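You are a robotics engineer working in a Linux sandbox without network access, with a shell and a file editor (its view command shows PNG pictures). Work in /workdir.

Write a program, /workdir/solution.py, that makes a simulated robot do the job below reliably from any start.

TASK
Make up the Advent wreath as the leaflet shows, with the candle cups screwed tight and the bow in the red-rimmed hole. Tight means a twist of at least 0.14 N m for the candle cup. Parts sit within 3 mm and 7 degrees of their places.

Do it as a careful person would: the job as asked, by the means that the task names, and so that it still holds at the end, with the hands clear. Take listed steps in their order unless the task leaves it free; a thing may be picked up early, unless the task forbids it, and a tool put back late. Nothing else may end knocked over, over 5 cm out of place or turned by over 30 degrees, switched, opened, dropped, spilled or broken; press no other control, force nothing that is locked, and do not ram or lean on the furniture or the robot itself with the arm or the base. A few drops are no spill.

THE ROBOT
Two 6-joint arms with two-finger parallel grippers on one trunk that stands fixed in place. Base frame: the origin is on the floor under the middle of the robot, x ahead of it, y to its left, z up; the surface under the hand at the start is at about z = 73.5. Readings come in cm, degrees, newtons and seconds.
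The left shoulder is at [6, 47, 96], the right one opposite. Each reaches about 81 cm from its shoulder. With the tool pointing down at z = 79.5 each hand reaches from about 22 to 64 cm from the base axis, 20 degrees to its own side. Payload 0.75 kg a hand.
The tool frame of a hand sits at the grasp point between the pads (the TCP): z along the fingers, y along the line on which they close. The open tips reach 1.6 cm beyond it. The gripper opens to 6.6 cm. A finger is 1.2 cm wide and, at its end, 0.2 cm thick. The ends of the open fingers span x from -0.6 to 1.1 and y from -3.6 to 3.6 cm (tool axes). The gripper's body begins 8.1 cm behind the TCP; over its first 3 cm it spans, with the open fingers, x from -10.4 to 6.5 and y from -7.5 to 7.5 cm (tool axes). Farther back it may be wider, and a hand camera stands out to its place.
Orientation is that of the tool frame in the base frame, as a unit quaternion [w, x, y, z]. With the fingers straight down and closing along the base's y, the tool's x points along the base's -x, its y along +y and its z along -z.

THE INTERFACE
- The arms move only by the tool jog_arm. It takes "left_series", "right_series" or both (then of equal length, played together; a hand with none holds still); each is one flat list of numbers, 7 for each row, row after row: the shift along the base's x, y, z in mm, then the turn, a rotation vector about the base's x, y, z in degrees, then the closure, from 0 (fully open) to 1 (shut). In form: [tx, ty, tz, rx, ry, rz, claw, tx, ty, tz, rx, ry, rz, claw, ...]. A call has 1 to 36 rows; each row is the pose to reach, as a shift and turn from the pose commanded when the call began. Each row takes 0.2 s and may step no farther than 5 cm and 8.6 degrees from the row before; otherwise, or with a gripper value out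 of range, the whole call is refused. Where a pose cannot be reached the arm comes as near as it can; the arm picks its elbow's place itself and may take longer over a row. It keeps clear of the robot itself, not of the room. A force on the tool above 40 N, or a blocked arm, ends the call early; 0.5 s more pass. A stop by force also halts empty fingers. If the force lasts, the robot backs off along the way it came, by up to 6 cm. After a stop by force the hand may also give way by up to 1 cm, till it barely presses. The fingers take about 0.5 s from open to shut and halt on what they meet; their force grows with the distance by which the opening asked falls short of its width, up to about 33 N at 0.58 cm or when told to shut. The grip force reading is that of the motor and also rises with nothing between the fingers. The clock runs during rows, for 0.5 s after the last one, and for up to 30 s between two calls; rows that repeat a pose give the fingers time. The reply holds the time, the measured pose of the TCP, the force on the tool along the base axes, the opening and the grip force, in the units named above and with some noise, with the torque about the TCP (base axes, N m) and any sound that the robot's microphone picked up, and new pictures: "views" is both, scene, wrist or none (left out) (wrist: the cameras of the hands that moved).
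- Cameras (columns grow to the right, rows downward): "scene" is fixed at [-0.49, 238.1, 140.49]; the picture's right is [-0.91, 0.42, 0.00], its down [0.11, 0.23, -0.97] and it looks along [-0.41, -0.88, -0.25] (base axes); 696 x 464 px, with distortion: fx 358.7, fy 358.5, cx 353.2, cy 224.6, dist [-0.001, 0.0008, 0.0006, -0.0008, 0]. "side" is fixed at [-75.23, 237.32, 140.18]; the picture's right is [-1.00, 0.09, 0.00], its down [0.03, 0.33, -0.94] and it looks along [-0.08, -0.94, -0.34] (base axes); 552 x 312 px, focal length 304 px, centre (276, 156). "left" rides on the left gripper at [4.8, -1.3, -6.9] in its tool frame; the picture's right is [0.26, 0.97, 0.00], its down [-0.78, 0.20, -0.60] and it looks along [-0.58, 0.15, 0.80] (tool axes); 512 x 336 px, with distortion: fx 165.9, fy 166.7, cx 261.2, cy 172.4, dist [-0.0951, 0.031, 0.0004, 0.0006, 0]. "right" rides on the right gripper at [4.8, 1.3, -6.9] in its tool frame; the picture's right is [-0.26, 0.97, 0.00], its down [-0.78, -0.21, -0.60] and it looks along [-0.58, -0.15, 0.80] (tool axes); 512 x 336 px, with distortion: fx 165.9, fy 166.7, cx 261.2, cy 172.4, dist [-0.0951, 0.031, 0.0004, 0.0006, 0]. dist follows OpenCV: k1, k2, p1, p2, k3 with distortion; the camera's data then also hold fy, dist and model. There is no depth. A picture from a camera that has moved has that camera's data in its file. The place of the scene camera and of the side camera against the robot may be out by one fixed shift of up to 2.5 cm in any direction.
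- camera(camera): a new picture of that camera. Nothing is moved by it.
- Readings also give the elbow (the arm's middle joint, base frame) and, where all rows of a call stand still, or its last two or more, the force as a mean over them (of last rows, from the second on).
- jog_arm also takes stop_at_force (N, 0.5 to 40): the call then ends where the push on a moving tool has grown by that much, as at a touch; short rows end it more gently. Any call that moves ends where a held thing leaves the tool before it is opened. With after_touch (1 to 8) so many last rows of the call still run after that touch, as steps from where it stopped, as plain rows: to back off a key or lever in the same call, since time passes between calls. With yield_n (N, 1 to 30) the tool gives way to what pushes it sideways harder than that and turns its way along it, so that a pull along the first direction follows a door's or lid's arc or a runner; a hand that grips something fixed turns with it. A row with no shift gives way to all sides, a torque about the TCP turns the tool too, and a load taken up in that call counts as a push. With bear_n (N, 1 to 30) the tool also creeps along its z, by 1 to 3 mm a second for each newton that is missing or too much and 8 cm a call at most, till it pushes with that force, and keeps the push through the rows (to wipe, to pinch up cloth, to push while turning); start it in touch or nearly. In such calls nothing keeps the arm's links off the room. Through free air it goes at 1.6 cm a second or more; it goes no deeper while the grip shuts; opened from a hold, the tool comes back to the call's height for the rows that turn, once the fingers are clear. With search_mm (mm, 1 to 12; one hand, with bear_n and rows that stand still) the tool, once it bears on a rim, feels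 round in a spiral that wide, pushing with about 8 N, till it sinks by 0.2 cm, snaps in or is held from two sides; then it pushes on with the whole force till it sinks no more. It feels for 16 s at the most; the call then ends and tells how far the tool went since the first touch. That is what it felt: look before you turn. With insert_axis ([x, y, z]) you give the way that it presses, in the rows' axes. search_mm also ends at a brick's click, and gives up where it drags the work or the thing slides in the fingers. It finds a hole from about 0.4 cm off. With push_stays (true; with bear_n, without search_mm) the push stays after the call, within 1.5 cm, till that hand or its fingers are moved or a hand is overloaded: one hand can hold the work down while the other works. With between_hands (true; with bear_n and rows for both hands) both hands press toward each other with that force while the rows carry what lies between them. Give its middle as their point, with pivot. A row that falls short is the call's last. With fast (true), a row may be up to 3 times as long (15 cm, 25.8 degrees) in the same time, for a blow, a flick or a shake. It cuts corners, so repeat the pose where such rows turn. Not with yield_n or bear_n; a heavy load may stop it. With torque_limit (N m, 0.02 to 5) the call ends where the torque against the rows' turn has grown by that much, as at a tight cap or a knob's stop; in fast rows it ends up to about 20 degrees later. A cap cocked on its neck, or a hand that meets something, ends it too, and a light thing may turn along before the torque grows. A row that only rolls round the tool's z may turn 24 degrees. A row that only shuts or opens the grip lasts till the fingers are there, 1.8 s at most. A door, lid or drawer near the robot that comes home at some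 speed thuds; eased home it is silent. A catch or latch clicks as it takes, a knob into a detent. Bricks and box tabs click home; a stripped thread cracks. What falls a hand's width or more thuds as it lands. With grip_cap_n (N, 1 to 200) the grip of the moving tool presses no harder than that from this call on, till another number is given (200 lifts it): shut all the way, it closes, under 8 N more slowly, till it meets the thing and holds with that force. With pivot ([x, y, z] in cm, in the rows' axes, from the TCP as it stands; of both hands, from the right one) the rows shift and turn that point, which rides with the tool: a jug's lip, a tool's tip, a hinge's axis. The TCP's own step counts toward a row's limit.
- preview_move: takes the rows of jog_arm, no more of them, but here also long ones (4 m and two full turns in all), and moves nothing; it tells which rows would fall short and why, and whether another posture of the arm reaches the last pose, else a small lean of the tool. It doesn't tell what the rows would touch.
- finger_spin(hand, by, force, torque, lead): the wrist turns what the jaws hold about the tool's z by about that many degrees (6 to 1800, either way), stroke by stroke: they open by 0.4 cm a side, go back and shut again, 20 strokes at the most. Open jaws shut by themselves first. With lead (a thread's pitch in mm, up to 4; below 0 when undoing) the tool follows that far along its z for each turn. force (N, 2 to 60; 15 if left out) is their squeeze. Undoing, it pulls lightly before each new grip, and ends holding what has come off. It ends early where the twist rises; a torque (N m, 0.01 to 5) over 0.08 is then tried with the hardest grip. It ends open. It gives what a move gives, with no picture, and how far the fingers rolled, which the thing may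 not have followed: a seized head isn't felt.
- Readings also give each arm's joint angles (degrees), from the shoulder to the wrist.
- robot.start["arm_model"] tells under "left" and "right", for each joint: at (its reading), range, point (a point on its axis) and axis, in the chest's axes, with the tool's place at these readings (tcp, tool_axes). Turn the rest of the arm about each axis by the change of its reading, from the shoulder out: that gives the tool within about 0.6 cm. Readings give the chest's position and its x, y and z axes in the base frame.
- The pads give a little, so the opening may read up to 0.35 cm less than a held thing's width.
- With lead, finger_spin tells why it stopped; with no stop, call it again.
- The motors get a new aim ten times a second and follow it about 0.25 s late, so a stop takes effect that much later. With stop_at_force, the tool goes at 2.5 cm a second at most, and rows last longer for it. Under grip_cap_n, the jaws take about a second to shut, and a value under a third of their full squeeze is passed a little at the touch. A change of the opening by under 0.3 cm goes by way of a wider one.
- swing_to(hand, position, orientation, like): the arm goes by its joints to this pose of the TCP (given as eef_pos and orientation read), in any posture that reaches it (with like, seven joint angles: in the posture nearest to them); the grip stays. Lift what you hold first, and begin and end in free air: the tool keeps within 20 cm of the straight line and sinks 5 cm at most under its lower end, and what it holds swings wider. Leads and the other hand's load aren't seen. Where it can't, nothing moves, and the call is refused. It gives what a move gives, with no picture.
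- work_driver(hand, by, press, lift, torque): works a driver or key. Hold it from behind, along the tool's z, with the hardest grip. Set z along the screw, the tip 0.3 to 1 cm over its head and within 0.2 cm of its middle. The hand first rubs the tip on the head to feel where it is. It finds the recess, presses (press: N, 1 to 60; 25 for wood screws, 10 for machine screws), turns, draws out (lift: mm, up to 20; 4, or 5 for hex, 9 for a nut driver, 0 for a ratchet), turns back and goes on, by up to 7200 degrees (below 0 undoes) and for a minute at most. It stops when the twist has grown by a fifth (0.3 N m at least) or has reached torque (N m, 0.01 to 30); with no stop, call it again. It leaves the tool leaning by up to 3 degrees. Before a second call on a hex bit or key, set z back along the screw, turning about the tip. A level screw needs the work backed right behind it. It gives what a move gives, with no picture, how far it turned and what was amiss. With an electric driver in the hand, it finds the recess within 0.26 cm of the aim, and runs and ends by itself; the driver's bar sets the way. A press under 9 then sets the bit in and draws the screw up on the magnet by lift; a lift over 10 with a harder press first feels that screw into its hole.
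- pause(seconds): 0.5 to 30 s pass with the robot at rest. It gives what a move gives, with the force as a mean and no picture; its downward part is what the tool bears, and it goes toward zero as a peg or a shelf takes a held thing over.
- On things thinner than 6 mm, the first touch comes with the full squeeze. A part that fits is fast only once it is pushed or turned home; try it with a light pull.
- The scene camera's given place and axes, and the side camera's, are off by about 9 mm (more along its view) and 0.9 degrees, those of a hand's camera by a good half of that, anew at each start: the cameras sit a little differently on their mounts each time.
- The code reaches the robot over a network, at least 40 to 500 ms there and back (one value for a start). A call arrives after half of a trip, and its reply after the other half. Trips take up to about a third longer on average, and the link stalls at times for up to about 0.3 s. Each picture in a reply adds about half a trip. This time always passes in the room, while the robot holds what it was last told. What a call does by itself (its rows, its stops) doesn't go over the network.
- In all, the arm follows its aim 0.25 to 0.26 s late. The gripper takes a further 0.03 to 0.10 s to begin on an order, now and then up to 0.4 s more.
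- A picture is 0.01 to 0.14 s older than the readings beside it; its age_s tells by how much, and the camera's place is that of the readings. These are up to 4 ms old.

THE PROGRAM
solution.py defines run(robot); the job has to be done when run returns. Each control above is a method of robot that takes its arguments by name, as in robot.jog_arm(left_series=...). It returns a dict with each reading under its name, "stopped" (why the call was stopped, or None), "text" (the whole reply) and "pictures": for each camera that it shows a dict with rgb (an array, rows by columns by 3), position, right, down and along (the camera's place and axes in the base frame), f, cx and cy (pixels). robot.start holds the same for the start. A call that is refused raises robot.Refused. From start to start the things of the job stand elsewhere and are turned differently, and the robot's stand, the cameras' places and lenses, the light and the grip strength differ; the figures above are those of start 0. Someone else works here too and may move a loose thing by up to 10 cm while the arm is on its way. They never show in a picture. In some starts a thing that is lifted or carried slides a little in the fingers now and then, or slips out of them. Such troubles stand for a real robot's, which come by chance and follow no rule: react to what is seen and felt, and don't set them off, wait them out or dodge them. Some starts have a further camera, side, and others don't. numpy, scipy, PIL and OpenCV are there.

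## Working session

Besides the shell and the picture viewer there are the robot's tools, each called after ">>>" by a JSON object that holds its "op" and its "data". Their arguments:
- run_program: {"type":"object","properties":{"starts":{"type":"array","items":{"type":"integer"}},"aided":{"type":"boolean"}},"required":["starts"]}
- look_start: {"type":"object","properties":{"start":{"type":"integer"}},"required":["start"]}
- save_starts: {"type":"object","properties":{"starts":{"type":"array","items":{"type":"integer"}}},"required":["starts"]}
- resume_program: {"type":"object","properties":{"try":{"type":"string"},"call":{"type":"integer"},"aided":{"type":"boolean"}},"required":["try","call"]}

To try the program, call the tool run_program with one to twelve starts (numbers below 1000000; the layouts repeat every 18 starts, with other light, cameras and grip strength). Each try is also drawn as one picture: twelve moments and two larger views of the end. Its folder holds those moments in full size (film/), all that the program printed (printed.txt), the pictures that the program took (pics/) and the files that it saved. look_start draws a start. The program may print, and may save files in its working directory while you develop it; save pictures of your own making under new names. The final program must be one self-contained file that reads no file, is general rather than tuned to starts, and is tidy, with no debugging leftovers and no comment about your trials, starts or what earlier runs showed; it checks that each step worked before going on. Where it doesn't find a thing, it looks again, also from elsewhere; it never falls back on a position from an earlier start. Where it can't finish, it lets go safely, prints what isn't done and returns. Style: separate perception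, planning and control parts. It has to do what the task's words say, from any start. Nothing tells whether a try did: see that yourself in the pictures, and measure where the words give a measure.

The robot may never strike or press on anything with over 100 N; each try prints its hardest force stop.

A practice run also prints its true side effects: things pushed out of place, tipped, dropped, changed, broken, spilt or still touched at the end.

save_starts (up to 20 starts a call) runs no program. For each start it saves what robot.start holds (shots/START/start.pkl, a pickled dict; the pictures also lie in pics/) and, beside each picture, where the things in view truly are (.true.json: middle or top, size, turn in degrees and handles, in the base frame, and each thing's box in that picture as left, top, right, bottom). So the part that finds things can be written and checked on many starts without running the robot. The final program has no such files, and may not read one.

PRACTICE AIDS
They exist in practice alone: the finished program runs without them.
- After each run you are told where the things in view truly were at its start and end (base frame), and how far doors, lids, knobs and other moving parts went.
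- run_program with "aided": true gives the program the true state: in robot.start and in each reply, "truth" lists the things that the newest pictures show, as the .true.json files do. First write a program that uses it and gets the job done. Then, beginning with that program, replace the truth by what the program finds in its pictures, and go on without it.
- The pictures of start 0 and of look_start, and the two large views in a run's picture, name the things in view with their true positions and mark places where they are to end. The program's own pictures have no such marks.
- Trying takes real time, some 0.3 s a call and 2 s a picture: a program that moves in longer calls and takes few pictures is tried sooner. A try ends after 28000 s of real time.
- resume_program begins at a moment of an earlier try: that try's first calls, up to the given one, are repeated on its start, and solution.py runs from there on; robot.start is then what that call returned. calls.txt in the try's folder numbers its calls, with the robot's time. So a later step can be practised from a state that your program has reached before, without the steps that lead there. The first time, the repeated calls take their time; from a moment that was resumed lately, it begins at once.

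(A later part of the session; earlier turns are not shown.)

```bash
cd /workdir; cat src/30_calibration.py src/45_world.py
```

```text
# ======================================================================
# Perception: the wreath, and the arms' true geometry measured against it
# ======================================================================

RING = 12.0
# Each site of the wreath: its bearing from the back as the leaflet draws it, and its mark.
SITES = [(180, "red"), (135, "stud"), (112, "hole"), (90, "hole"), (68, "hole"), (45, "stud"), (12, "hole"),
         (-12, "hole"), (-45, "stud"), (-68, "hole"), (-90, "hole"), (-112, "hole"), (-135, "stud")]
BEARINGS = np.array([bearing for bearing, _ in SITES], float)


def green_mask(rgb):
    r, g, b = np.moveaxis(rgb.astype(np.float32), -1, 0)
    return (g > 1.1 * r + 2) & (g > 1.05 * b)


def find_marks(view):
    """Rims and washers: bright patches enclosed by green. Returns (pixel, kind) pairs."""
    image = view.rgb.astype(np.float32)
    labels, _ = ndimage.label(~ndimage.binary_closing(green_mask(view.rgb)))
    marks = []
    for index, box in enumerate(ndimage.find_objects(labels), 1):
        rows, columns = box
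        if min(rows.start, columns.start) < 3 or rows.stop > view.height - 3 or columns.stop > view.width - 3:
            continue
        box = np.s_[rows.start - 2:rows.stop + 2, columns.start - 2:columns.stop + 2]
        patch, blob = image[box], labels[box] == index
        if not 14 <= blob.sum() <= 2500:
            continue
        pixels = patch[blob]
        bright = pixels[pixels[:, 0] >= np.percentile(pixels[:, 0], 80)].mean(axis=0)
        if bright[0] < 90:
            continue
        kind = "red" if bright[0] > 1.6 * bright[1] else "hole" if bright[0] > 1.18 * bright[2] else "stud"
        level = patch[..., 0] - (0.5 * patch[..., 1] if kind == "red" else 0)
        fine = cv2.resize(level * ndimage.binary_dilation(blob), None, fx=4, fy=4, interpolation=cv2.INTER_CUBIC)
        points = np.argwhere(fine > 0.6 * np.percentile(level[blob], 85))[:, ::-1]
        if len(points) < 50:
            continue
        outline = (cv2.convexHull(points.astype(np.int32))[:, 0] + 0.5) / 4 - 0.5
        marks.append((outline + [box[1].start, box[0].start], kind))
    return marks


def mark_centre(view, outline):
    """The pixel of a level disc's true centre, and the disc's widths along its two axes."""
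    flat = view.on_level(outline, view.place[2] - 10)[:, :2] - view.place[:2]
    moments = cv2.moments(flat.astype(np.float32))
    area = max(moments["m00"], 1e-9)
    centre = np.array([moments["m10"], moments["m01"]]) / area
    spread = np.linalg.eigvalsh([[moments["mu20"], moments["mu11"]], [moments["mu11"], moments["mu02"]]]) / area
    return view.project(view.place + np.append(centre, -10)), 4 * np.sqrt(np.maximum(spread, 0)) / 10


class Calibration:
    """Joint zero errors, camera mounts and the wreath's pose, fitted to the marks seen so far."""

    WREATH = slice(0, 4)
    PER_ARM = 14
    ARM_SPREAD = np.r_[2, 2, 2, 5, 2, 2, 0.1, 0.2, [0.5] * 3, [0.5] * 3]
    JOINT_NOISE = 0.1
    PIXEL_NOISE = 0.2

    def __init__(self, kinematics, table_z):
        self.kinematics = kinematics
        self.mounts = {}
        self.sightings = []
        self.found = False
        self.prior = np.zeros(4 + 2 * self.PER_ARM)
        self.prior[2] = table_z + 3.95
        self.spread = np.r_[50, 50, 0.12, 90, self.ARM_SPREAD, self.ARM_SPREAD]
        self.values = self.prior.copy()
        self.information = np.diag(self.spread ** -2.0)

    def first(self, side):
        return 4 + self.PER_ARM * SIDES.index(side)

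    def joint_error(self, side, q):
        """What the true joint angles have more than the readings."""
        own = self.values[self.first(side):]
        error = own[:6].copy()
        error[1:3] += own[6:8] * self.kinematics[side].load(q)
        return error

    def mount(self, side):
        own = self.values[self.first(side):]
        place, axes = self.mounts[side]
        return place + own[8:11], turn(own[11:14]) @ axes

    def sites(self):
        x, y, z, yaw = self.values[self.WREATH]
        return np.array([x, y, z]) + RING * np.array([heading(bearing + yaw) for bearing in BEARINGS])

    def locate(self, view, slack=0.0):
        """Give a view the camera's and the tool's true pose."""
        q = view.joints + self.joint_error(view.side, view.joints) + slack
        view.tool = place, axes = self.kinematics[view.side].forward(q)
        offset, tilt = self.mount(view.side)
        view.place, view.axes = place + axes @ offset, axes @ tilt
        return view

    def adopt(self, view):
        """Take the nominal mount from the first view of a hand and sharpen the joint readings of each."""
        arm = self.kinematics[view.side]
        place, axes = arm.forward(view.joints)
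        offset, tilt = self.mounts.setdefault(view.side, (axes.T @ (view.place - place), axes.T @ view.axes))
        axes = view.axes @ tilt.T
        sharper = arm.inverse(view.place - axes @ offset, axes, view.joints)
        if sharper is not None and np.abs(sharper - view.joints).max() < 0.15:
            view.joints = (view.joints + sharper) / 2
        return self.locate(view)

    def linearise(self, view, points):
        """Flat picture coordinates of points and their change with joints, own parameters and the points."""
        arm = self.kinematics[view.side]
        _, axes, pivots, spins = arm.chain(view.joints + self.joint_error(view.side, view.joints))
        self.locate(view)
        local = (points - view.place) @ view.axes
        flat = local[:, :2] / local[:, 2:]
        by_local = np.concatenate([np.tile(np.eye(2), (len(points), 1, 1)), -flat[:, :, None]], axis=2)
        by_point = by_local / local[:, 2, None, None] @ view.axes.T
        by_joint = -by_point @ np.cross(spins, points[:, None] - pivots).transpose(0, 2, 1) * RAD
        by_tilt = by_point @ np.array([skew(v) for v in points - view.place]) @ axes * RAD
        by_own = np.concatenate([by_joint, by_joint[..., 1:3] * arm.load(view.joints), -by_point @ axes, by_tilt], 2)
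        return flat, by_joint, by_own, by_point

    def equations(self, view, indices, seen):
        """Residuals in pixels of one view's marks, their Jacobian and that by the joints alone."""
        sites = self.sites()[indices]
        flat, by_joint, by_own, by_point = self.linearise(view, sites)
        jacobian = np.zeros((len(indices), 2, len(self.values)))
        jacobian[..., :3] = by_point
        jacobian[..., 3] = np.einsum("nij,nj->ni", by_point, np.cross(UP, sites - self.values[:3])) * RAD
        jacobian[..., self.first(view.side):self.first(view.side) + self.PER_ARM] = by_own
        focal = view.focal[0]
        return (focal * (seen - flat).ravel(), focal * jacobian.reshape(-1, len(self.values)),
                focal * by_joint.reshape(-1, 6))

    def weigh(self, residual, by_joint):
        """Weights that allow for each view's own small joint slack and for stray marks."""
        noise = np.full(len(residual), self.PIXEL_NOISE)
        shared = self.JOINT_NOISE ** 2 * by_joint @ by_joint.T
        for _ in range(3):
            weight = np.linalg.inv(np.diag(noise ** 2) + shared)
            left = noise ** 2 * (weight @ residual)
            noise = self.PIXEL_NOISE * np.sqrt(1 + (left / (2 * self.PIXEL_NOISE)) ** 2)
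        return weight

    def solve(self, rounds=2):
        for step in range(rounds):
            information = np.diag(self.spread ** -2.0)
            pull = information @ (self.prior - self.values)
            for view, indices, seen in self.sightings:
                residual, jacobian, by_joint = self.equations(view, indices, seen)
                settled = step >= rounds - 2
                weight = self.weigh(residual * settled, by_joint)
                if settled:
                    weight /= max(1.0, residual @ weight @ residual / (4 * len(residual)))
                information += jacobian.T @ weight @ jacobian
                pull += jacobian.T @ weight @ residual
            self.values += np.linalg.solve(information, pull)
            self.information = information

    def recognise(self, view, pixels, kinds):
        """Match marks to sites by their pattern alone. Returns site index -> mark index."""
        flat = view.flatten(pixels)
        level = view.on_level(pixels, self.values[2])[:, :2] @ [1, 1j]
        ring = RING * np.exp(1j * BEARINGS * RAD)
        alike = np.array([[kind == mark or {kind, mark} == {"stud", "hole"} for _, mark in SITES] for kind in kinds])
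        same = np.array([[kind == mark for _, mark in SITES] for kind in kinds])
        guesses = []
        for a, b in itertools.combinations(range(len(level)), 2):
            if abs(level[a] - level[b]) < 8:
                continue
            for i, j in itertools.product(np.flatnonzero(same[a]), np.flatnonzero(same[b])):
                gain = (level[a] - level[b]) / (ring[i] - ring[j]) if i != j else 0
                centre = level[a] - gain * ring[i]
                if not 0.8 < abs(gain) < 1.25:
                    continue
                if self.found and (abs(wrap(np.angle(gain) / RAD - self.values[3])) > 15
                                   or abs(centre - self.values[:2] @ [1, 1j]) > 8):
                    continue
                apart = np.abs(level[:, None] - centre - gain * ring) + 9 * ~alike + 0.8 * ~same
                guesses.append((np.minimum(apart.min(axis=1), 2).sum(), apart))
        model = np.c_[ring.real, ring.imag, np.zeros(len(ring))]
        best = {}
        for _, apart in sorted(guesses, key=lambda guess: guess[0])[:12]:
            pairs = {site: mark for mark, site in enumerate(apart.argmin(axis=1))
                     if apart[mark, site] < 2 and apart[:, site].argmin() == mark}
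            while len(pairs) >= max(6, len(best) + 1):
                points, seen = model[list(pairs)], flat[list(pairs.values())]
                _, spin, shift = cv2.solvePnP(points, seen, np.eye(3), None, flags=cv2.SOLVEPNP_SQPNP)
                error = norm(cv2.projectPoints(points, spin, shift, np.eye(3), None)[0][:, 0] - seen) * view.focal[0]
                if error.max() < 1.0:
                    best = pairs
                    break
                pairs.pop(list(pairs)[error.argmax()])
        return best

    def observe(self, view, bare=range(len(SITES))):
        """Use the marks in a view; bare lists the sites that nothing covers yet. Returns how many were used."""
        pixels, kinds = [], []
        for outline, kind in find_marks(view):
            pixel, widths = mark_centre(view, outline)
            widths = widths * (view.place[2] - self.values[2])
            if 0.9 < widths[0] and widths[1] < min(2.9, 1.2 * widths[0] + 0.1):
                pixels.append(pixel)
                kinds.append(kind)
        if not pixels:
            return 0
        pixels = np.array(pixels)
        trained = sum(seen.side == view.side for seen, _, _ in self.sightings) >= 5
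        if trained:
            apart = norm(view.on_level(pixels, self.values[2])[:, None] - self.sites())
            pairs = {site: apart[:, site].argmin() for site in bare if apart[:, site].min() < 0.9}
        else:
            pairs = self.recognise(view, pixels, kinds) if len(pixels) >= 6 else {}
        if not pairs or not self.found and 0 not in pairs:
            return 0
        indices, pixels = list(pairs), pixels[list(pairs.values())]
        if not self.found:
            level = view.on_level(pixels, self.values[2])[:, :2] @ [1, 1j]
            ring = RING * np.exp(1j * BEARINGS[indices] * RAD)
            yaw = np.angle(np.vdot(ring - ring.mean(), level - level.mean()))
            centre = level.mean() - ring.mean() * np.exp(1j * yaw)
            self.values[[0, 1, 3]] = self.prior[[0, 1, 3]] = centre.real, centre.imag, yaw / RAD
            self.found = True
        self.sightings.append((view, indices, view.flatten(pixels)))
        self.solve(2 if trained else 5)
        residual, _, by_joint = self.equations(*self.sightings[-1])
        self.locate(view, self.JOINT_NOISE ** 2 * by_joint.T @ self.weigh(residual, by_joint) @ residual)
        return len(indices)


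# ======================================================================
# Perception: what stands where
# ======================================================================

class World:
    """The wreath, the parts and the fixed things round them, as distances for the planner."""

    CELL = 0.25
    BOARD, RACK, RIM = 0.9, 2.5, 3.0
    CUP_SEAT = 0.05
    LEAFLET_DEPTH, LEAFLET_HEIGHT = 22.0, 27.0
    TRUNK_FRONT, TRUNK_TOP = 16.5, 89.0
    TABLE_DEPTH, TABLE_WIDTH = 46.0, 68.0

    def __init__(self, calibration):
        self.centre, self.yaw = calibration.values[:3].copy(), calibration.values[3]
        self.board = self.centre[2] - self.RIM
        self.area = np.array([[self.TRUNK_FRONT + 2, self.centre[1] - 66], [self.centre[0] + 38, self.centre[1] + 62]])
        self.cells = np.stack(np.meshgrid(*(np.arange(low, high, self.CELL) for low, high in self.area.T),
                                          indexing="ij"), axis=-1)
        self.to_board = np.zeros(self.cells.shape[:2], np.float32)
        self.to_rack = self.to_board + 50
        self.leaflet = self.centre[0] + RING + 4, self.centre[1] - 22, self.centre[1] + 22
        self.corner = self.centre[:2] + [self.TABLE_DEPTH, -self.TABLE_WIDTH]
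        self.headroom = 14.0
        self.loose, self.seated = [], {}

    def site(self, index):
        return self.centre + RING * heading(BEARINGS[index] + self.yaw)

    def mark(self, index):
        return standing("hole" if SITES[index][1] == "hole" else "disc", self.site(index))

    def seat(self, index, kind):
        """Where a part belongs."""
        height = -2.2 if kind in PICKS else self.CUP_SEAT + (1.1 if kind in CANDLES else 0)
        return standing(kind, self.site(index) + height * UP)

    def topmost(self, index):
        return self.seat(index, self.seated[index][-1]) if self.seated.get(index) else self.mark(index)

    def parts(self, but=None):
        seated = [self.seat(index, kind) for index, kinds in self.seated.items() for kind in kinds]
        return [part for part in self.loose if part is not but] + seated

    def on_wreath(self, point):
        return abs(norm((point - self.centre)[:2]) - RING) < 3.5

    def sits(self, part, index):
        """Whether a part is in its place; a cup may have yet to be screwed down."""
        offset = part.centre - self.seat(index, part.kind).centre
        return norm(offset[:2]) < 0.5 and offset[2] < (1.2 if part.kind == "cup" else 0.4) and part.tilt < 10

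    def level(self, height):
        return np.concatenate([self.cells, np.full(self.cells.shape[:2] + (1,), self.board + height)], axis=-1)

    def map_leaflet(self, views):
        """The leaflet is the pale thing that stands on the board behind the wreath."""
        (grey,), _ = consensus(views, self.level(0), ["grey"])
        x, y = self.cells[:, 0, 0], self.cells[0, :, 1]
        rows = np.flatnonzero((grey[:, np.abs(y - self.centre[1]) < 10].mean(axis=1) > 0.4) & (x > self.centre[0] + RING))
        if len(rows):
            pale = (grey[rows[0]:rows[0] + 8].mean(axis=0) > 0.3) & (np.abs(y - self.centre[1]) < 30)
            labels, _ = ndimage.label(ndimage.binary_closing(pale, iterations=12))
            span = y[labels == np.bincount(labels[labels > 0], minlength=1).argmax()]
            self.leaflet = x[rows[0]] - 1.0, span.min() - 0.5, span.max() + 0.5

    def map_ground(self, views):
        """Where the board ends and where the racks stand."""
        views = without(views, self.loose, 0.15)
        (grey,), weight = consensus(views, self.level(0), ["grey"])
        weight = np.minimum(weight, 1)
        table = ndimage.gaussian_filter(grey * weight, 4) > 0.55 * ndimage.gaussian_filter(weight, 4) + 1e-3
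        self.to_board = np.float32(self.CELL * ndimage.distance_transform_edt(table))
        (rack,), weight = consensus(views, self.level(self.RACK - 0.2), ["rack"])
        rack = ndimage.binary_opening(ndimage.binary_closing((rack > 0.55) & (weight > 0.5), iterations=3), iterations=2)
        self.to_rack = np.float32(self.CELL * ndimage.distance_transform_edt(~rack))
        self.headroom = 0.0

    def slab_distance(self, points, to_edge, top):
        aside = sample(to_edge, (points[:, 1::-1] - self.area[0, ::-1]) / self.CELL)
        inside = np.all((points[:, :2] > self.area[0]) & (points[:, :2] < self.area[1] - self.CELL), axis=1)
        above = points[:, 2] - top
        return np.where(inside, np.where(aside > 0, np.hypot(aside, np.maximum(above, 0)), above), 50)

    def fixed_distance(self, points):
        """To the leaflet, the wreath, the robot's trunk, the walls and the spool in their corner."""
        x, y, z = points.T
        front, right, left = self.leaflet
        half, height = self.LEAFLET_DEPTH / 2, self.LEAFLET_HEIGHT
        slope = (np.abs(x - front - half) * height + (z - self.board - height) * half) / np.hypot(half, height)
        aside = np.maximum(right - y, y - left)
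        leaflet = np.hypot(np.maximum(slope, 0), np.maximum(aside, 0)) + np.minimum(np.maximum(slope, aside), 0)
        out = np.maximum(np.abs(np.hypot(x - self.centre[0], y - self.centre[1]) - RING) - 1.2, 0)
        wreath = np.hypot(out, np.maximum(z - self.centre[2] + 1.7, 0)) - 1.7
        trunk = np.maximum(x - self.TRUNK_FRONT, z - self.TRUNK_TOP)
        back, side = self.corner[0] - x, y - self.corner[1]
        spool = np.maximum(np.hypot(back - 9, side - 9) - 7.5, z - self.board - 8)
        return np.min([leaflet, wreath, trunk, back, side, spool], axis=0)

    def distance(self, points, without=(), give=0.0):
        """To the nearest thing, leaving out some loose parts and letting the others yield by a give."""
        nearest = np.minimum(self.fixed_distance(points), points[:, 2] - self.board - self.headroom + self.BOARD)
        low = np.flatnonzero(points[:, 2] < self.board + 23)
        points, least = points[low], nearest[low]
        if len(low):
            least = np.minimum(least, self.slab_distance(points, self.to_board, self.board))
            least = np.minimum(least, self.slab_distance(points, self.to_rack, self.board + self.RACK))
        for part in self.parts():
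            if part not in without:
                reach = part.shape.middle + 5
                near = np.flatnonzero((np.abs(points[:, 0] - part.centre[0]) < reach)
                                      & (np.abs(points[:, 1] - part.centre[1]) < reach))
                yields = give if part in self.loose and part.kind not in CANDLES else 0
                least[near] = np.minimum(least[near], part.distance(points[near]) + yields)
        nearest[low] = least
        return nearest
```

```bash
cd /workdir; cat src/40_perception.py
```

```text
# ======================================================================
# Perception: the parts, by matching their outlines in several views
# ======================================================================

RANDOM = np.random.default_rng(0)


def ramp(x, none, full):
    return np.clip((x - none) / (full - none), 0, 1)


def chroma(rgb):
    """Redness, and green against magenta, which shadows leave unchanged."""
    r, g, b = np.moveaxis(np.log(rgb + 4), -1, 0)
    return r - g, 2 * g - r - b


def grain(rgb):
    """Texture in every direction at once, which straight edges lack."""
    grey = np.log(rgb.mean(axis=2) + 8)
    dx, dy = cv2.Sobel(grey, cv2.CV_32F, 1, 0) / 8, cv2.Sobel(grey, cv2.CV_32F, 0, 1) / 8
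    xx, xy, yy = (cv2.GaussianBlur(product, (0, 0), 1.5) for product in (dx * dx, dx * dy, dy * dy))
    return np.sqrt(np.maximum((xx + yy) / 2 - np.hypot((xx - yy) / 2, xy), 0))


def material_maps(rgb, white):
    """How much each pixel looks like each material, with the board's chroma as the white balance."""
    rgb = rgb.astype(np.float32)
    smooth = cv2.GaussianBlur(rgb, (0, 0), 0.6)
    redness, tint = (channel - np.float32(level) for channel, level in zip(chroma(smooth), white))
    blueness = -redness - tint
    warm = ramp(redness, -0.17, -0.09)
    red = ramp(redness, 0.35, 0.6) * ramp(tint, -0.3, -0.5) * ramp(blueness - redness, -0.25, -0.45)
    green = ramp(redness, -0.2, -0.32) * ramp(tint, 0.05, 0.2)
    gold = ramp(tint, 0.17, 0.33) * ramp(redness, -0.3, -0.2)
    glare = ramp(smooth[..., 1], 240, 250) * ramp(cv2.GaussianBlur(gold, (0, 0), 4), 0.1, 0.25)
    wax = ramp(tint, -0.3, -0.45) * ramp(blueness - redness, -0.55, -0.35)
    violet = ramp(cv2.GaussianBlur(wax * (blueness - redness), (0, 0), 2) / (cv2.GaussianBlur(wax, (0, 0), 2) + 1e-3),
                  0.15, 0.3)
    brown = ramp(tint, -0.55, -0.4) * ramp(tint, -0.04, -0.1) * (1 - red)
    scaly = np.clip(2.3 * ramp(grain(rgb), 0, 0.11) + 2.8 * np.minimum(redness, 0.2) - 5.9 * tint - 1.17, 0, 1)
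    maps = {"red": red, "gold": np.maximum(gold, glare), "purple": wax * violet, "pink": wax * (1 - violet),
            "cone": scaly * ramp(redness, -0.1, -0.03) * ramp(redness, 0.57, 0.47) * ramp(tint, -0.42, -0.2),
            "wood": warm * ramp(tint, -0.02, 0.07) * ramp(tint, 0.5, 0.35),
            "rack": brown * ramp(blueness, 0.3, 0.2) * ramp(redness, -0.08, -0.02),
            "grey": ramp(blueness, 0.1, 0.17) * ramp(redness, -0.03, -0.09) * (1 - green),
            "green": green, "bare": 1 - green}
    return np.array([maps[material] for material in MATERIALS], np.float32)


def sample(image, pixels):
    """An image's values at any array of pixels; zero outside it."""
    flat = np.clip(pixels, -9, 30000).astype(np.float32).reshape(-1, 2)
    padded = np.resize(flat, (len(flat) // 1000 + 1, min(len(flat), 1000), 2))
    values = cv2.remap(image, padded, None, cv2.INTER_LINEAR).reshape(-1, *image.shape[2:])
    return values[:len(flat)].reshape(pixels.shape[:-1] + image.shape[2:])


def board_chroma(views, centre):
    """The colour of the board inside the wreath, as a camera shows it."""
    points = centre + np.vstack([radius * heading(np.arange(0, 360, 30)) for radius in (1.5, 3.5, 5.5)])
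    colours = np.vstack([sample(view.rgb, view.project(points)) for view in views]).astype(np.float32)
    return np.median(chroma(colours[(colours[:, 0] > 100) & (colours[:, 0] < 250)]), axis=1)


def covered(view, hulls):
    """The same view with the convex hulls of some sets of points struck from what it can see."""
    mask = np.ones((view.height, view.width), np.uint8)
    for points in hulls:
        points = points[(points - view.place) @ view.axes[:, 2] > 0.5]
        if len(points) > 2:
            pixels = np.clip(view.project(points), -3000, 3000).astype(np.int32)
            cv2.fillConvexPoly(mask, cv2.convexHull(pixels), 0)
    view = copy.copy(view)
    view.clear = view.clear * cv2.erode(mask, np.ones((3, 3), np.uint8), borderValue=0)
    return view


def finger_hulls(place, axes, gap, signs=(1, -1)):
    return [place + finger_corners(gap, sign) @ axes.T for sign in signs]


def prepared(view, white):
    """The view with its material maps, and a mask of what its own fingers leave clear."""
    view.maps = np.uint8(255 * material_maps(view.rgb, white))
    view.clear = np.ones((view.height, view.width), np.uint8)
    return covered(view, finger_hulls(*view.tool, view.gap))


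def outline_in(view, shape, centres, axes):
    """Outline pixels of many poses of a shape, their outward step per cm, their pieces and their lengths."""
    sight = unit(view.place - centres)
    along = np.sum(sight * axes, axis=1)
    facing = unit(sight - along[:, None] * axes + 1e-6)
    frames = np.stack([facing, np.cross(axes, facing), axes], axis=1).astype(np.float32)
    rows = shape.outlines[(np.arccos(np.clip(along, -0.9999, 0.9999)) / np.pi * Shape.SLANTS).astype(int)]
    points = centres[:, None].astype(np.float32) + rows[..., :3] @ frames
    pixels = view.project(points)
    outward = 10 * (view.project(points + 0.1 * rows[..., 3:6] @ frames) - pixels)
    return pixels, outward, rows[..., 6].astype(int), rows[..., 7], rows[..., 2] + shape.middle


def evidence(view, shape, centres, axes, reach, stem=1.5):
    """For each outline point: how well the picture supports it (about -1 to 1), and its weight.
    The end that goes into a hole counts stem times as much."""
    pixels, outward, pieces, lengths, heights = outline_in(view, shape, centres, axes)
    thin = np.array([profile[:, 1].max() < 0.6 for profile in shape.profiles])[pieces]
    pixel = unit(outward)
    step = np.where(thin[..., None], min(reach, 0.15), reach) * outward + 0.5 * pixel
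    sheet = view.maps.reshape(-1, view.width)
    layer = np.stack([np.zeros_like(pieces), view.height * np.array(shape.materials)[pieces]], axis=-1)
    inner, outer = (sample(sheet, pixels + layer + sign * step) / np.float32(255) for sign in (-1, 1))
    across = sample(view.rgb, pixels + 0.9 * pixel).astype(np.float32), sample(view.rgb, pixels - 0.9 * pixel)
    contrast = norm(across[0] - across[1]) / (norm(across[0] + across[1]) + 40)
    edge = contrast / (contrast + 0.06)
    support = 0.6 * (inner - outer) + 0.5 * (inner - 0.8) + 1.2 * (edge - 0.45)
    seen = sample(view.clear, pixels - step) * sample(view.clear, pixels + step)
    return support, lengths * seen * np.where(heights < shape.shank, stem, 1)


def match(shape, views, centres, axes, reach, stem=1.5):
    """Total support of many poses of a shape, in cm of outline."""
    axes = np.broadcast_to(axes, centres.shape)
    return sum(np.sum(np.multiply(*evidence(view, shape, centres, axes, reach, stem)), axis=1) for view in views)


def quality(part, views, stem=1.5):
    """Mean support along the outline that the views show; less if they show little of it."""
    found = [evidence(view, part.shape, part.centre[None], part.axis[None], 0.2, stem) for view in views]
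    whole = part.shape.outlines[..., 7].sum(axis=1).mean()
    return sum(np.sum(support * weights) for support, weights in found) / (
        sum(np.sum(weights) for _, weights in found) + 0.2 * whole)


def breed(score, guesses, shake, rounds=14, brood=160):
    """Improve guesses by mixing the best; score(guesses, reach) looks ever closer. Returns the best and its score."""
    for left in np.linspace(1, 0, rounds):
        scores = score(guesses, 0.06 + 0.24 * left)
        best = guesses[np.argsort(-scores)[:int(10 + 22 * left)]]
        a, b, c = best[RANDOM.integers(len(best), size=(3, brood))]
        noise = RANDOM.normal(size=a.shape) * (0.012 + 0.13 * left ** 2) * shake
        guesses = np.vstack([best, a + RANDOM.uniform(0, 0.8, (brood, 1)) * (b - c) + noise])
    return best[norm(best - best[0]) < 0.3].mean(axis=0), scores.max()


def fit(kind, views, centres, axes, prior, upright=False, stem=1.5):
    """The pose of a part that the views and a prior support most, starting from guesses. Returns it and its score."""
    shape = SHAPES[kind]
    lever = max(shape.middle - 1, 2.0)

    def score(poses, reach):
        places, pointers = poses[:, :3], unit(poses[:, 3:])
        slack = (norm(poses[:, 3:]) - lever) ** 2
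        return match(shape, views, places, pointers, reach, stem) + prior(places, pointers) - slack

    guesses = np.hstack([centres, lever * np.broadcast_to(UP if upright else axes, centres.shape)])
    best, total = breed(score, guesses, np.repeat([1, 0 if upright else 1.5], 3))
    part = Part(kind, best[:3], best[3:])
    part.quality = quality(part, views, min(stem, 1.5))
    return part, total


def scatter(spread, count=500):
    return RANDOM.normal(size=(count, 3)) * spread


def among(view, kind, near, rivals):
    """A view of a part near a point, less the rivals that hide it or that it can't be told from."""
    material = SHAPES[kind].materials[-1]
    return covered(view, [hull for rival in rivals for hull in rival.hull(0.1) if norm(rival.centre - near) < 20 and (
        rival.shape.materials[-1] == material or norm(rival.centre - view.place) < norm(near - view.place))])


def fit_resting(kind, views, near, world, rivals):
    """A part near a given point and among some rivals, which lies anyhow or stands upright, maybe in a hole."""
    shape = SHAPES[kind]
    views = [among(view, kind, near, rivals) for view in views]
    rivals = [rival for rival in rivals if norm(rival.centre - near) < 10]
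    steep = (0.95, 0.99) if kind in PICKS else (0.7, 0.87)
    highest = world.RIM + 1.2 if world.on_wreath(near) else 0

    def prior(centres, axes):
        lowest, upright = centres[:, 2] - shape.depth(axes) - world.board, axes[:, 2] > 0.999
        floating = np.where(upright, 5 * len(views) * np.clip(lowest - highest - 0.6, 0, 0.8),
                            1.5 * np.clip(lowest - highest - 0.7, 0, 2))
        unstable = ramp(axes[:, 2], *steep) + (kind == "cup") * ramp(np.abs(axes[:, 2] - 0.15), 0.35, 0.25)
        toppling = 2 * len(views) * unstable * ~upright
        crowding = sum(np.maximum(0.8 * shape.width - rival.distance(centres), 0) for rival in rivals)
        return (-12 * np.maximum(-1.3 - lowest, 0) - floating - toppling - 3 * (axes[:, 2] < -0.7) - 8 * crowding
                - 3 * np.maximum(norm(centres - near) - 0.6 * shape.middle, 0))

    starts = np.repeat([near, np.r_[near[:2], world.board + shape.middle]], 250, axis=0)
    best, most = fit(kind, views, starts + scatter(0.7), UP, prior, upright=True, stem=0)
    most += (1.5 if kind == "cup" else 0.3 * shape.middle) * len(views)
    centre, spread = near, 0.7
    for _ in range(3):
        part, support = fit(kind, views, centre + scatter(spread, 700), unit(scatter(1, 700)), prior)
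        if support > most:
            best, most = part, support
        centre, spread = best.centre, 0.08 if kind in BAUBLES else 0.3
    return best


def fit_seated(seat, views, rivals):
    """An upright part at about its seat."""
    views = [among(view, seat.kind, seat.centre, rivals) for view in views]
    return fit(seat.kind, views, seat.centre + scatter(0.4), UP,
               lambda centres, axes: -2 * norm(centres - seat.centre) ** 2, upright=True, stem=0)[0]


def fit_held(expected, views, tool, spread):
    """A part in the fingers, within about a spread (cm) of where it is expected. The flat pads set a cup straight
    between them, and it seldom shifts along its axis or leans."""
    place, axes = tool
    own = frame(expected.axis, axes[:, 1])

    def prior(centres, pointers):
        grasp = centres + np.sum((place - centres) * pointers, axis=1)[:, None] * pointers
        aside, shift = (grasp - place) @ axes[:, 1], centres - expected.centre
        if expected.kind == "cup":
            return -((aside / 0.14) ** 2 + (pointers @ axes[:, 1] / 0.03) ** 2 + (shift @ own[:, 0] / spread) ** 2
                     + np.log1p((shift @ own[:, 2] / 0.12) ** 2) / 2 + np.log1p((pointers @ own[:, 0] / 0.03) ** 2) / 2)
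        return -((aside / 0.5) ** 2 + (norm(shift) / (2 * spread)) ** 2
                 + (norm(pointers - expected.axis) * 1.5 / spread) ** 2)

    guesses = expected.centre + scatter(spread / 2, 800), unit(expected.axis + scatter(spread / 3, 800))
    return fit(expected.kind, views, *guesses, prior, stem=3.0)[0]


def offset_of(part, view, within):
    """The shift across the line of sight that lays a known part on its picture, and how well it then fits."""
    across, stem = np.array(basis(unit(part.centre - view.place))), 1.5 * (part.tilt > 1)

    def score(shifts, reach):
        support = match(part.shape, [view], part.centre + shifts @ across, part.axis, reach, stem)
        return support - (norm(shifts) / within) ** 2

    steps = np.arange(-within, within + 0.01, 0.1)
    shift = breed(score, np.array(list(itertools.product(steps, steps))), 0.5, rounds=8, brood=80)[0] @ across
    return shift, quality(part.moved(shift, np.eye(3)), [view], stem)


def consensus(views, points, materials):
    """How much the views agree that points are of each material, and how many views' worth see them."""
    total, weight = 0, 0
    for view in views:
        pixels, offset = view.project(points), view.place - points
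        share = sample(view.clear, pixels) * ramp(norm(offset), 50, 28) * ramp(offset[..., 2] / norm(offset), 0.3, 0.7)
        total = total + share * [sample(view.maps[MATERIALS.index(name)], pixels) / 255 for name in materials]
        weight = weight + share
    return total / (weight + 0.1), weight


def best_views(views, point, count=4):
    """The nearest views that show all round a point, from different sides."""
    ring = point + np.vstack([2.2 * heading(np.arange(0, 360, 45)), [UP, -UP]])
    costs = np.array([norm(view.place - point) + 60 * (1 - sample(view.clear, view.project(ring)).mean())
                      for view in views])
    sights = unit([view.place - point for view in views])
    chosen = []
    while len(chosen) < count and costs.min() < (50 if len(chosen) < 2 else 42):
        chosen.append(costs.argmin())
        costs += 10 * ramp(angle_between(sights, sights[chosen[-1]]), 25, 5)
        costs[chosen[-1]] = np.inf
    return [views[index] for index in chosen]


LOOKS = {"red": ("red", "bow"), "gold": ("gold", "cup"), "cone": ("cone",), "purple": ("purple",), "pink": ("pink",)}


def without(views, parts, margin=0.25):
    return [covered(view, [hull for part in parts for hull in part.hull(margin)]) for view in views]


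def sightings_of(views, world, kinds, area):
    """Kinds and points at which the views agree on a part's material, within an area (low and high corner)."""
    looks = {material: [kind for kind in alike if kind in kinds] for material, alike in LOOKS.items()}
    levels = world.board + np.array([0.7, 1.9, 3.3, 4.7, 7.0, 10.0])
    grid = np.stack(np.meshgrid(*(np.arange(low, high, 0.5) for low, high in np.transpose(area)), levels,
                                indexing="ij"), axis=-1)
    votes, weight = consensus(views, grid, list(looks))
    open_air = (world.fixed_distance(grid.reshape(-1, 3)).reshape(weight.shape) > 0.3) * ramp(weight, 0.5, 1.2)
    for (material, alike), vote in zip(looks.items(), votes):
        vote = ndimage.gaussian_filter(vote * open_air, (1.3, 1.3, 0))
        vote[..., -2] = 1.2 * vote[..., -3:].mean(axis=-1) * (material in CANDLES)
        vote[..., -1] = 0
        peaks = (vote == ndimage.maximum_filter(vote, (5, 5, 11))) & (vote > 0.25)
        points = grid[peaks][np.argsort(-vote[peaks])][:5 + 2 * sum(kinds[kind] for kind in alike)]
        yield from itertools.product(alike, points)


def detect(views, world, wanted, area):
    """Loose parts within an area that the world doesn't know yet; wanted counts how many of each kind there may be."""

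    def fitted(kind, point, rivals):
        near = best_views(views, point, 6 if kind in CANDLES else 5)
        return fit_resting(kind, near, point, world, rivals) if len(near) > 1 else Part(kind, point, UP, 0)

    parts = []
    for least in (0.5, 0.4, 0.33):
        known = world.parts() + parts
        lacking = wanted - collections.Counter(part.kind for part in parts)
        if not lacking:
            break
        found = [fitted(kind, point, known) for kind, point in sightings_of(without(views, known), world, lacking, area)
                 if all(part.distance(point) > 0.3 for part in known)]
        for part in sorted(found, key=lambda part: -part.quality):
            apart = all(max(rival.distance(part.centre), part.distance(rival.centre)) > 0.5 for rival in known + parts)
            if part.quality > least and apart and sum(rival.kind == part.kind for rival in parts) < wanted[part.kind]:
                parts.append(part)
    for index, part in enumerate(parts):
        parts[index] = fitted(part.kind, part.centre, world.parts() + parts[:index] + parts[index + 1:])
    return [part for part in parts if part.quality > 0.3]


def showing(view, points, places=None, axes=None):
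    """How well a view shows some points or, with tool poses, how well like views from there would."""
    if places is None:
        places, axes = view.tool[0][None], view.tool[1][None]
    turns = axes @ view.tool[1].T
    moved = view.tool[0] + (points - places[:, None]) @ turns
    sights = (view.place - moved) @ np.swapaxes(turns, 1, 2)
    clear = sample(cv2.erode(view.clear, np.ones((19, 19), np.uint8), borderValue=0), view.project(moved))
    return clear * ramp(norm(sights), 42, 28) * ramp(unit(sights)[..., 2], 0.5, 0.7), unit(sights)


def novelty(sights, earlier):
    """How much views along some sights add to earlier ones, given as what they showed and their sights."""
    fresh = 1.0
    for shown, theirs in earlier:
        fresh = fresh * (1 - 0.8 * shown * ramp(np.sum(sights * theirs, axis=-1), 0.87, 0.985))
    return fresh


def hints(views, world, points):
    """How much some points' surroundings look as if a part lay there that the world doesn't know."""
    level = world.level(1.6)[::2, ::2]
    (*colours, cone), _ = consensus(without(views, world.parts(), 0.5), level, ["red", "gold", "purple", "pink", "cone"])
    vote = np.maximum(sum(colours), 0.8 * cone) * (world.fixed_distance(level.reshape(-1, 3)) > -3).reshape(cone.shape)
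    vote = ndimage.maximum_filter(ndimage.gaussian_filter(np.float32(vote), 1.5), 9)
    return ramp(sample(vote, (points[:, 1::-1] - world.area[0, ::-1]) / (2 * world.CELL)), 0.2, 0.4)


def fit_wreath(views, world, slide, twist):
    """The shift and turn of the wreath, within given bounds, that lay its marks and parts on the views."""
    groups = collections.defaultdict(list)
    for index in range(len(SITES)):
        groups[world.topmost(index).kind].append(world.topmost(index).centre - world.centre)

    def score(guesses, reach):
        total = -np.sum((guesses / [slide, slide, RING * twist * RAD]) ** 2, axis=1)
        for kind, offsets in groups.items():
            centres = world.centre + apply(about_z(guesses[:, 2, None] / RING / RAD), offsets) + guesses[:, None] * [1, 1, 0]
            support = match(SHAPES[kind], views, centres.reshape(-1, 3), UP, reach, 0) / SHAPES[kind].width
            total += support.reshape(len(guesses), -1).sum(axis=1)
        return total

    guesses = RANDOM.uniform(-1, 1, (700, 3)) * [slide, slide, RING * twist * RAD]
    x, y, arc = breed(score, guesses, 1.0, rounds=8, brood=60)[0]
    return np.array([x, y, 0]), arc / RING / RAD


def ring_centre(views, world):
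    """Where the green ring lies, however far it was moved."""
    (green,), weight = consensus(views, world.level(2.0), ["green"])
    radius = np.hypot(*np.mgrid[-70:71, -70:71]) * world.CELL
    band = np.float32(np.abs(radius - RING) < 2.7) - 0.7 * np.float32(np.abs(np.abs(radius - RING) - 4.2) < 1)
    fit = cv2.filter2D(np.float32(green), -1, band, borderType=cv2.BORDER_CONSTANT)
    return np.r_[world.cells[np.unravel_index(fit.argmax(), fit.shape)], world.centre[2]]
```

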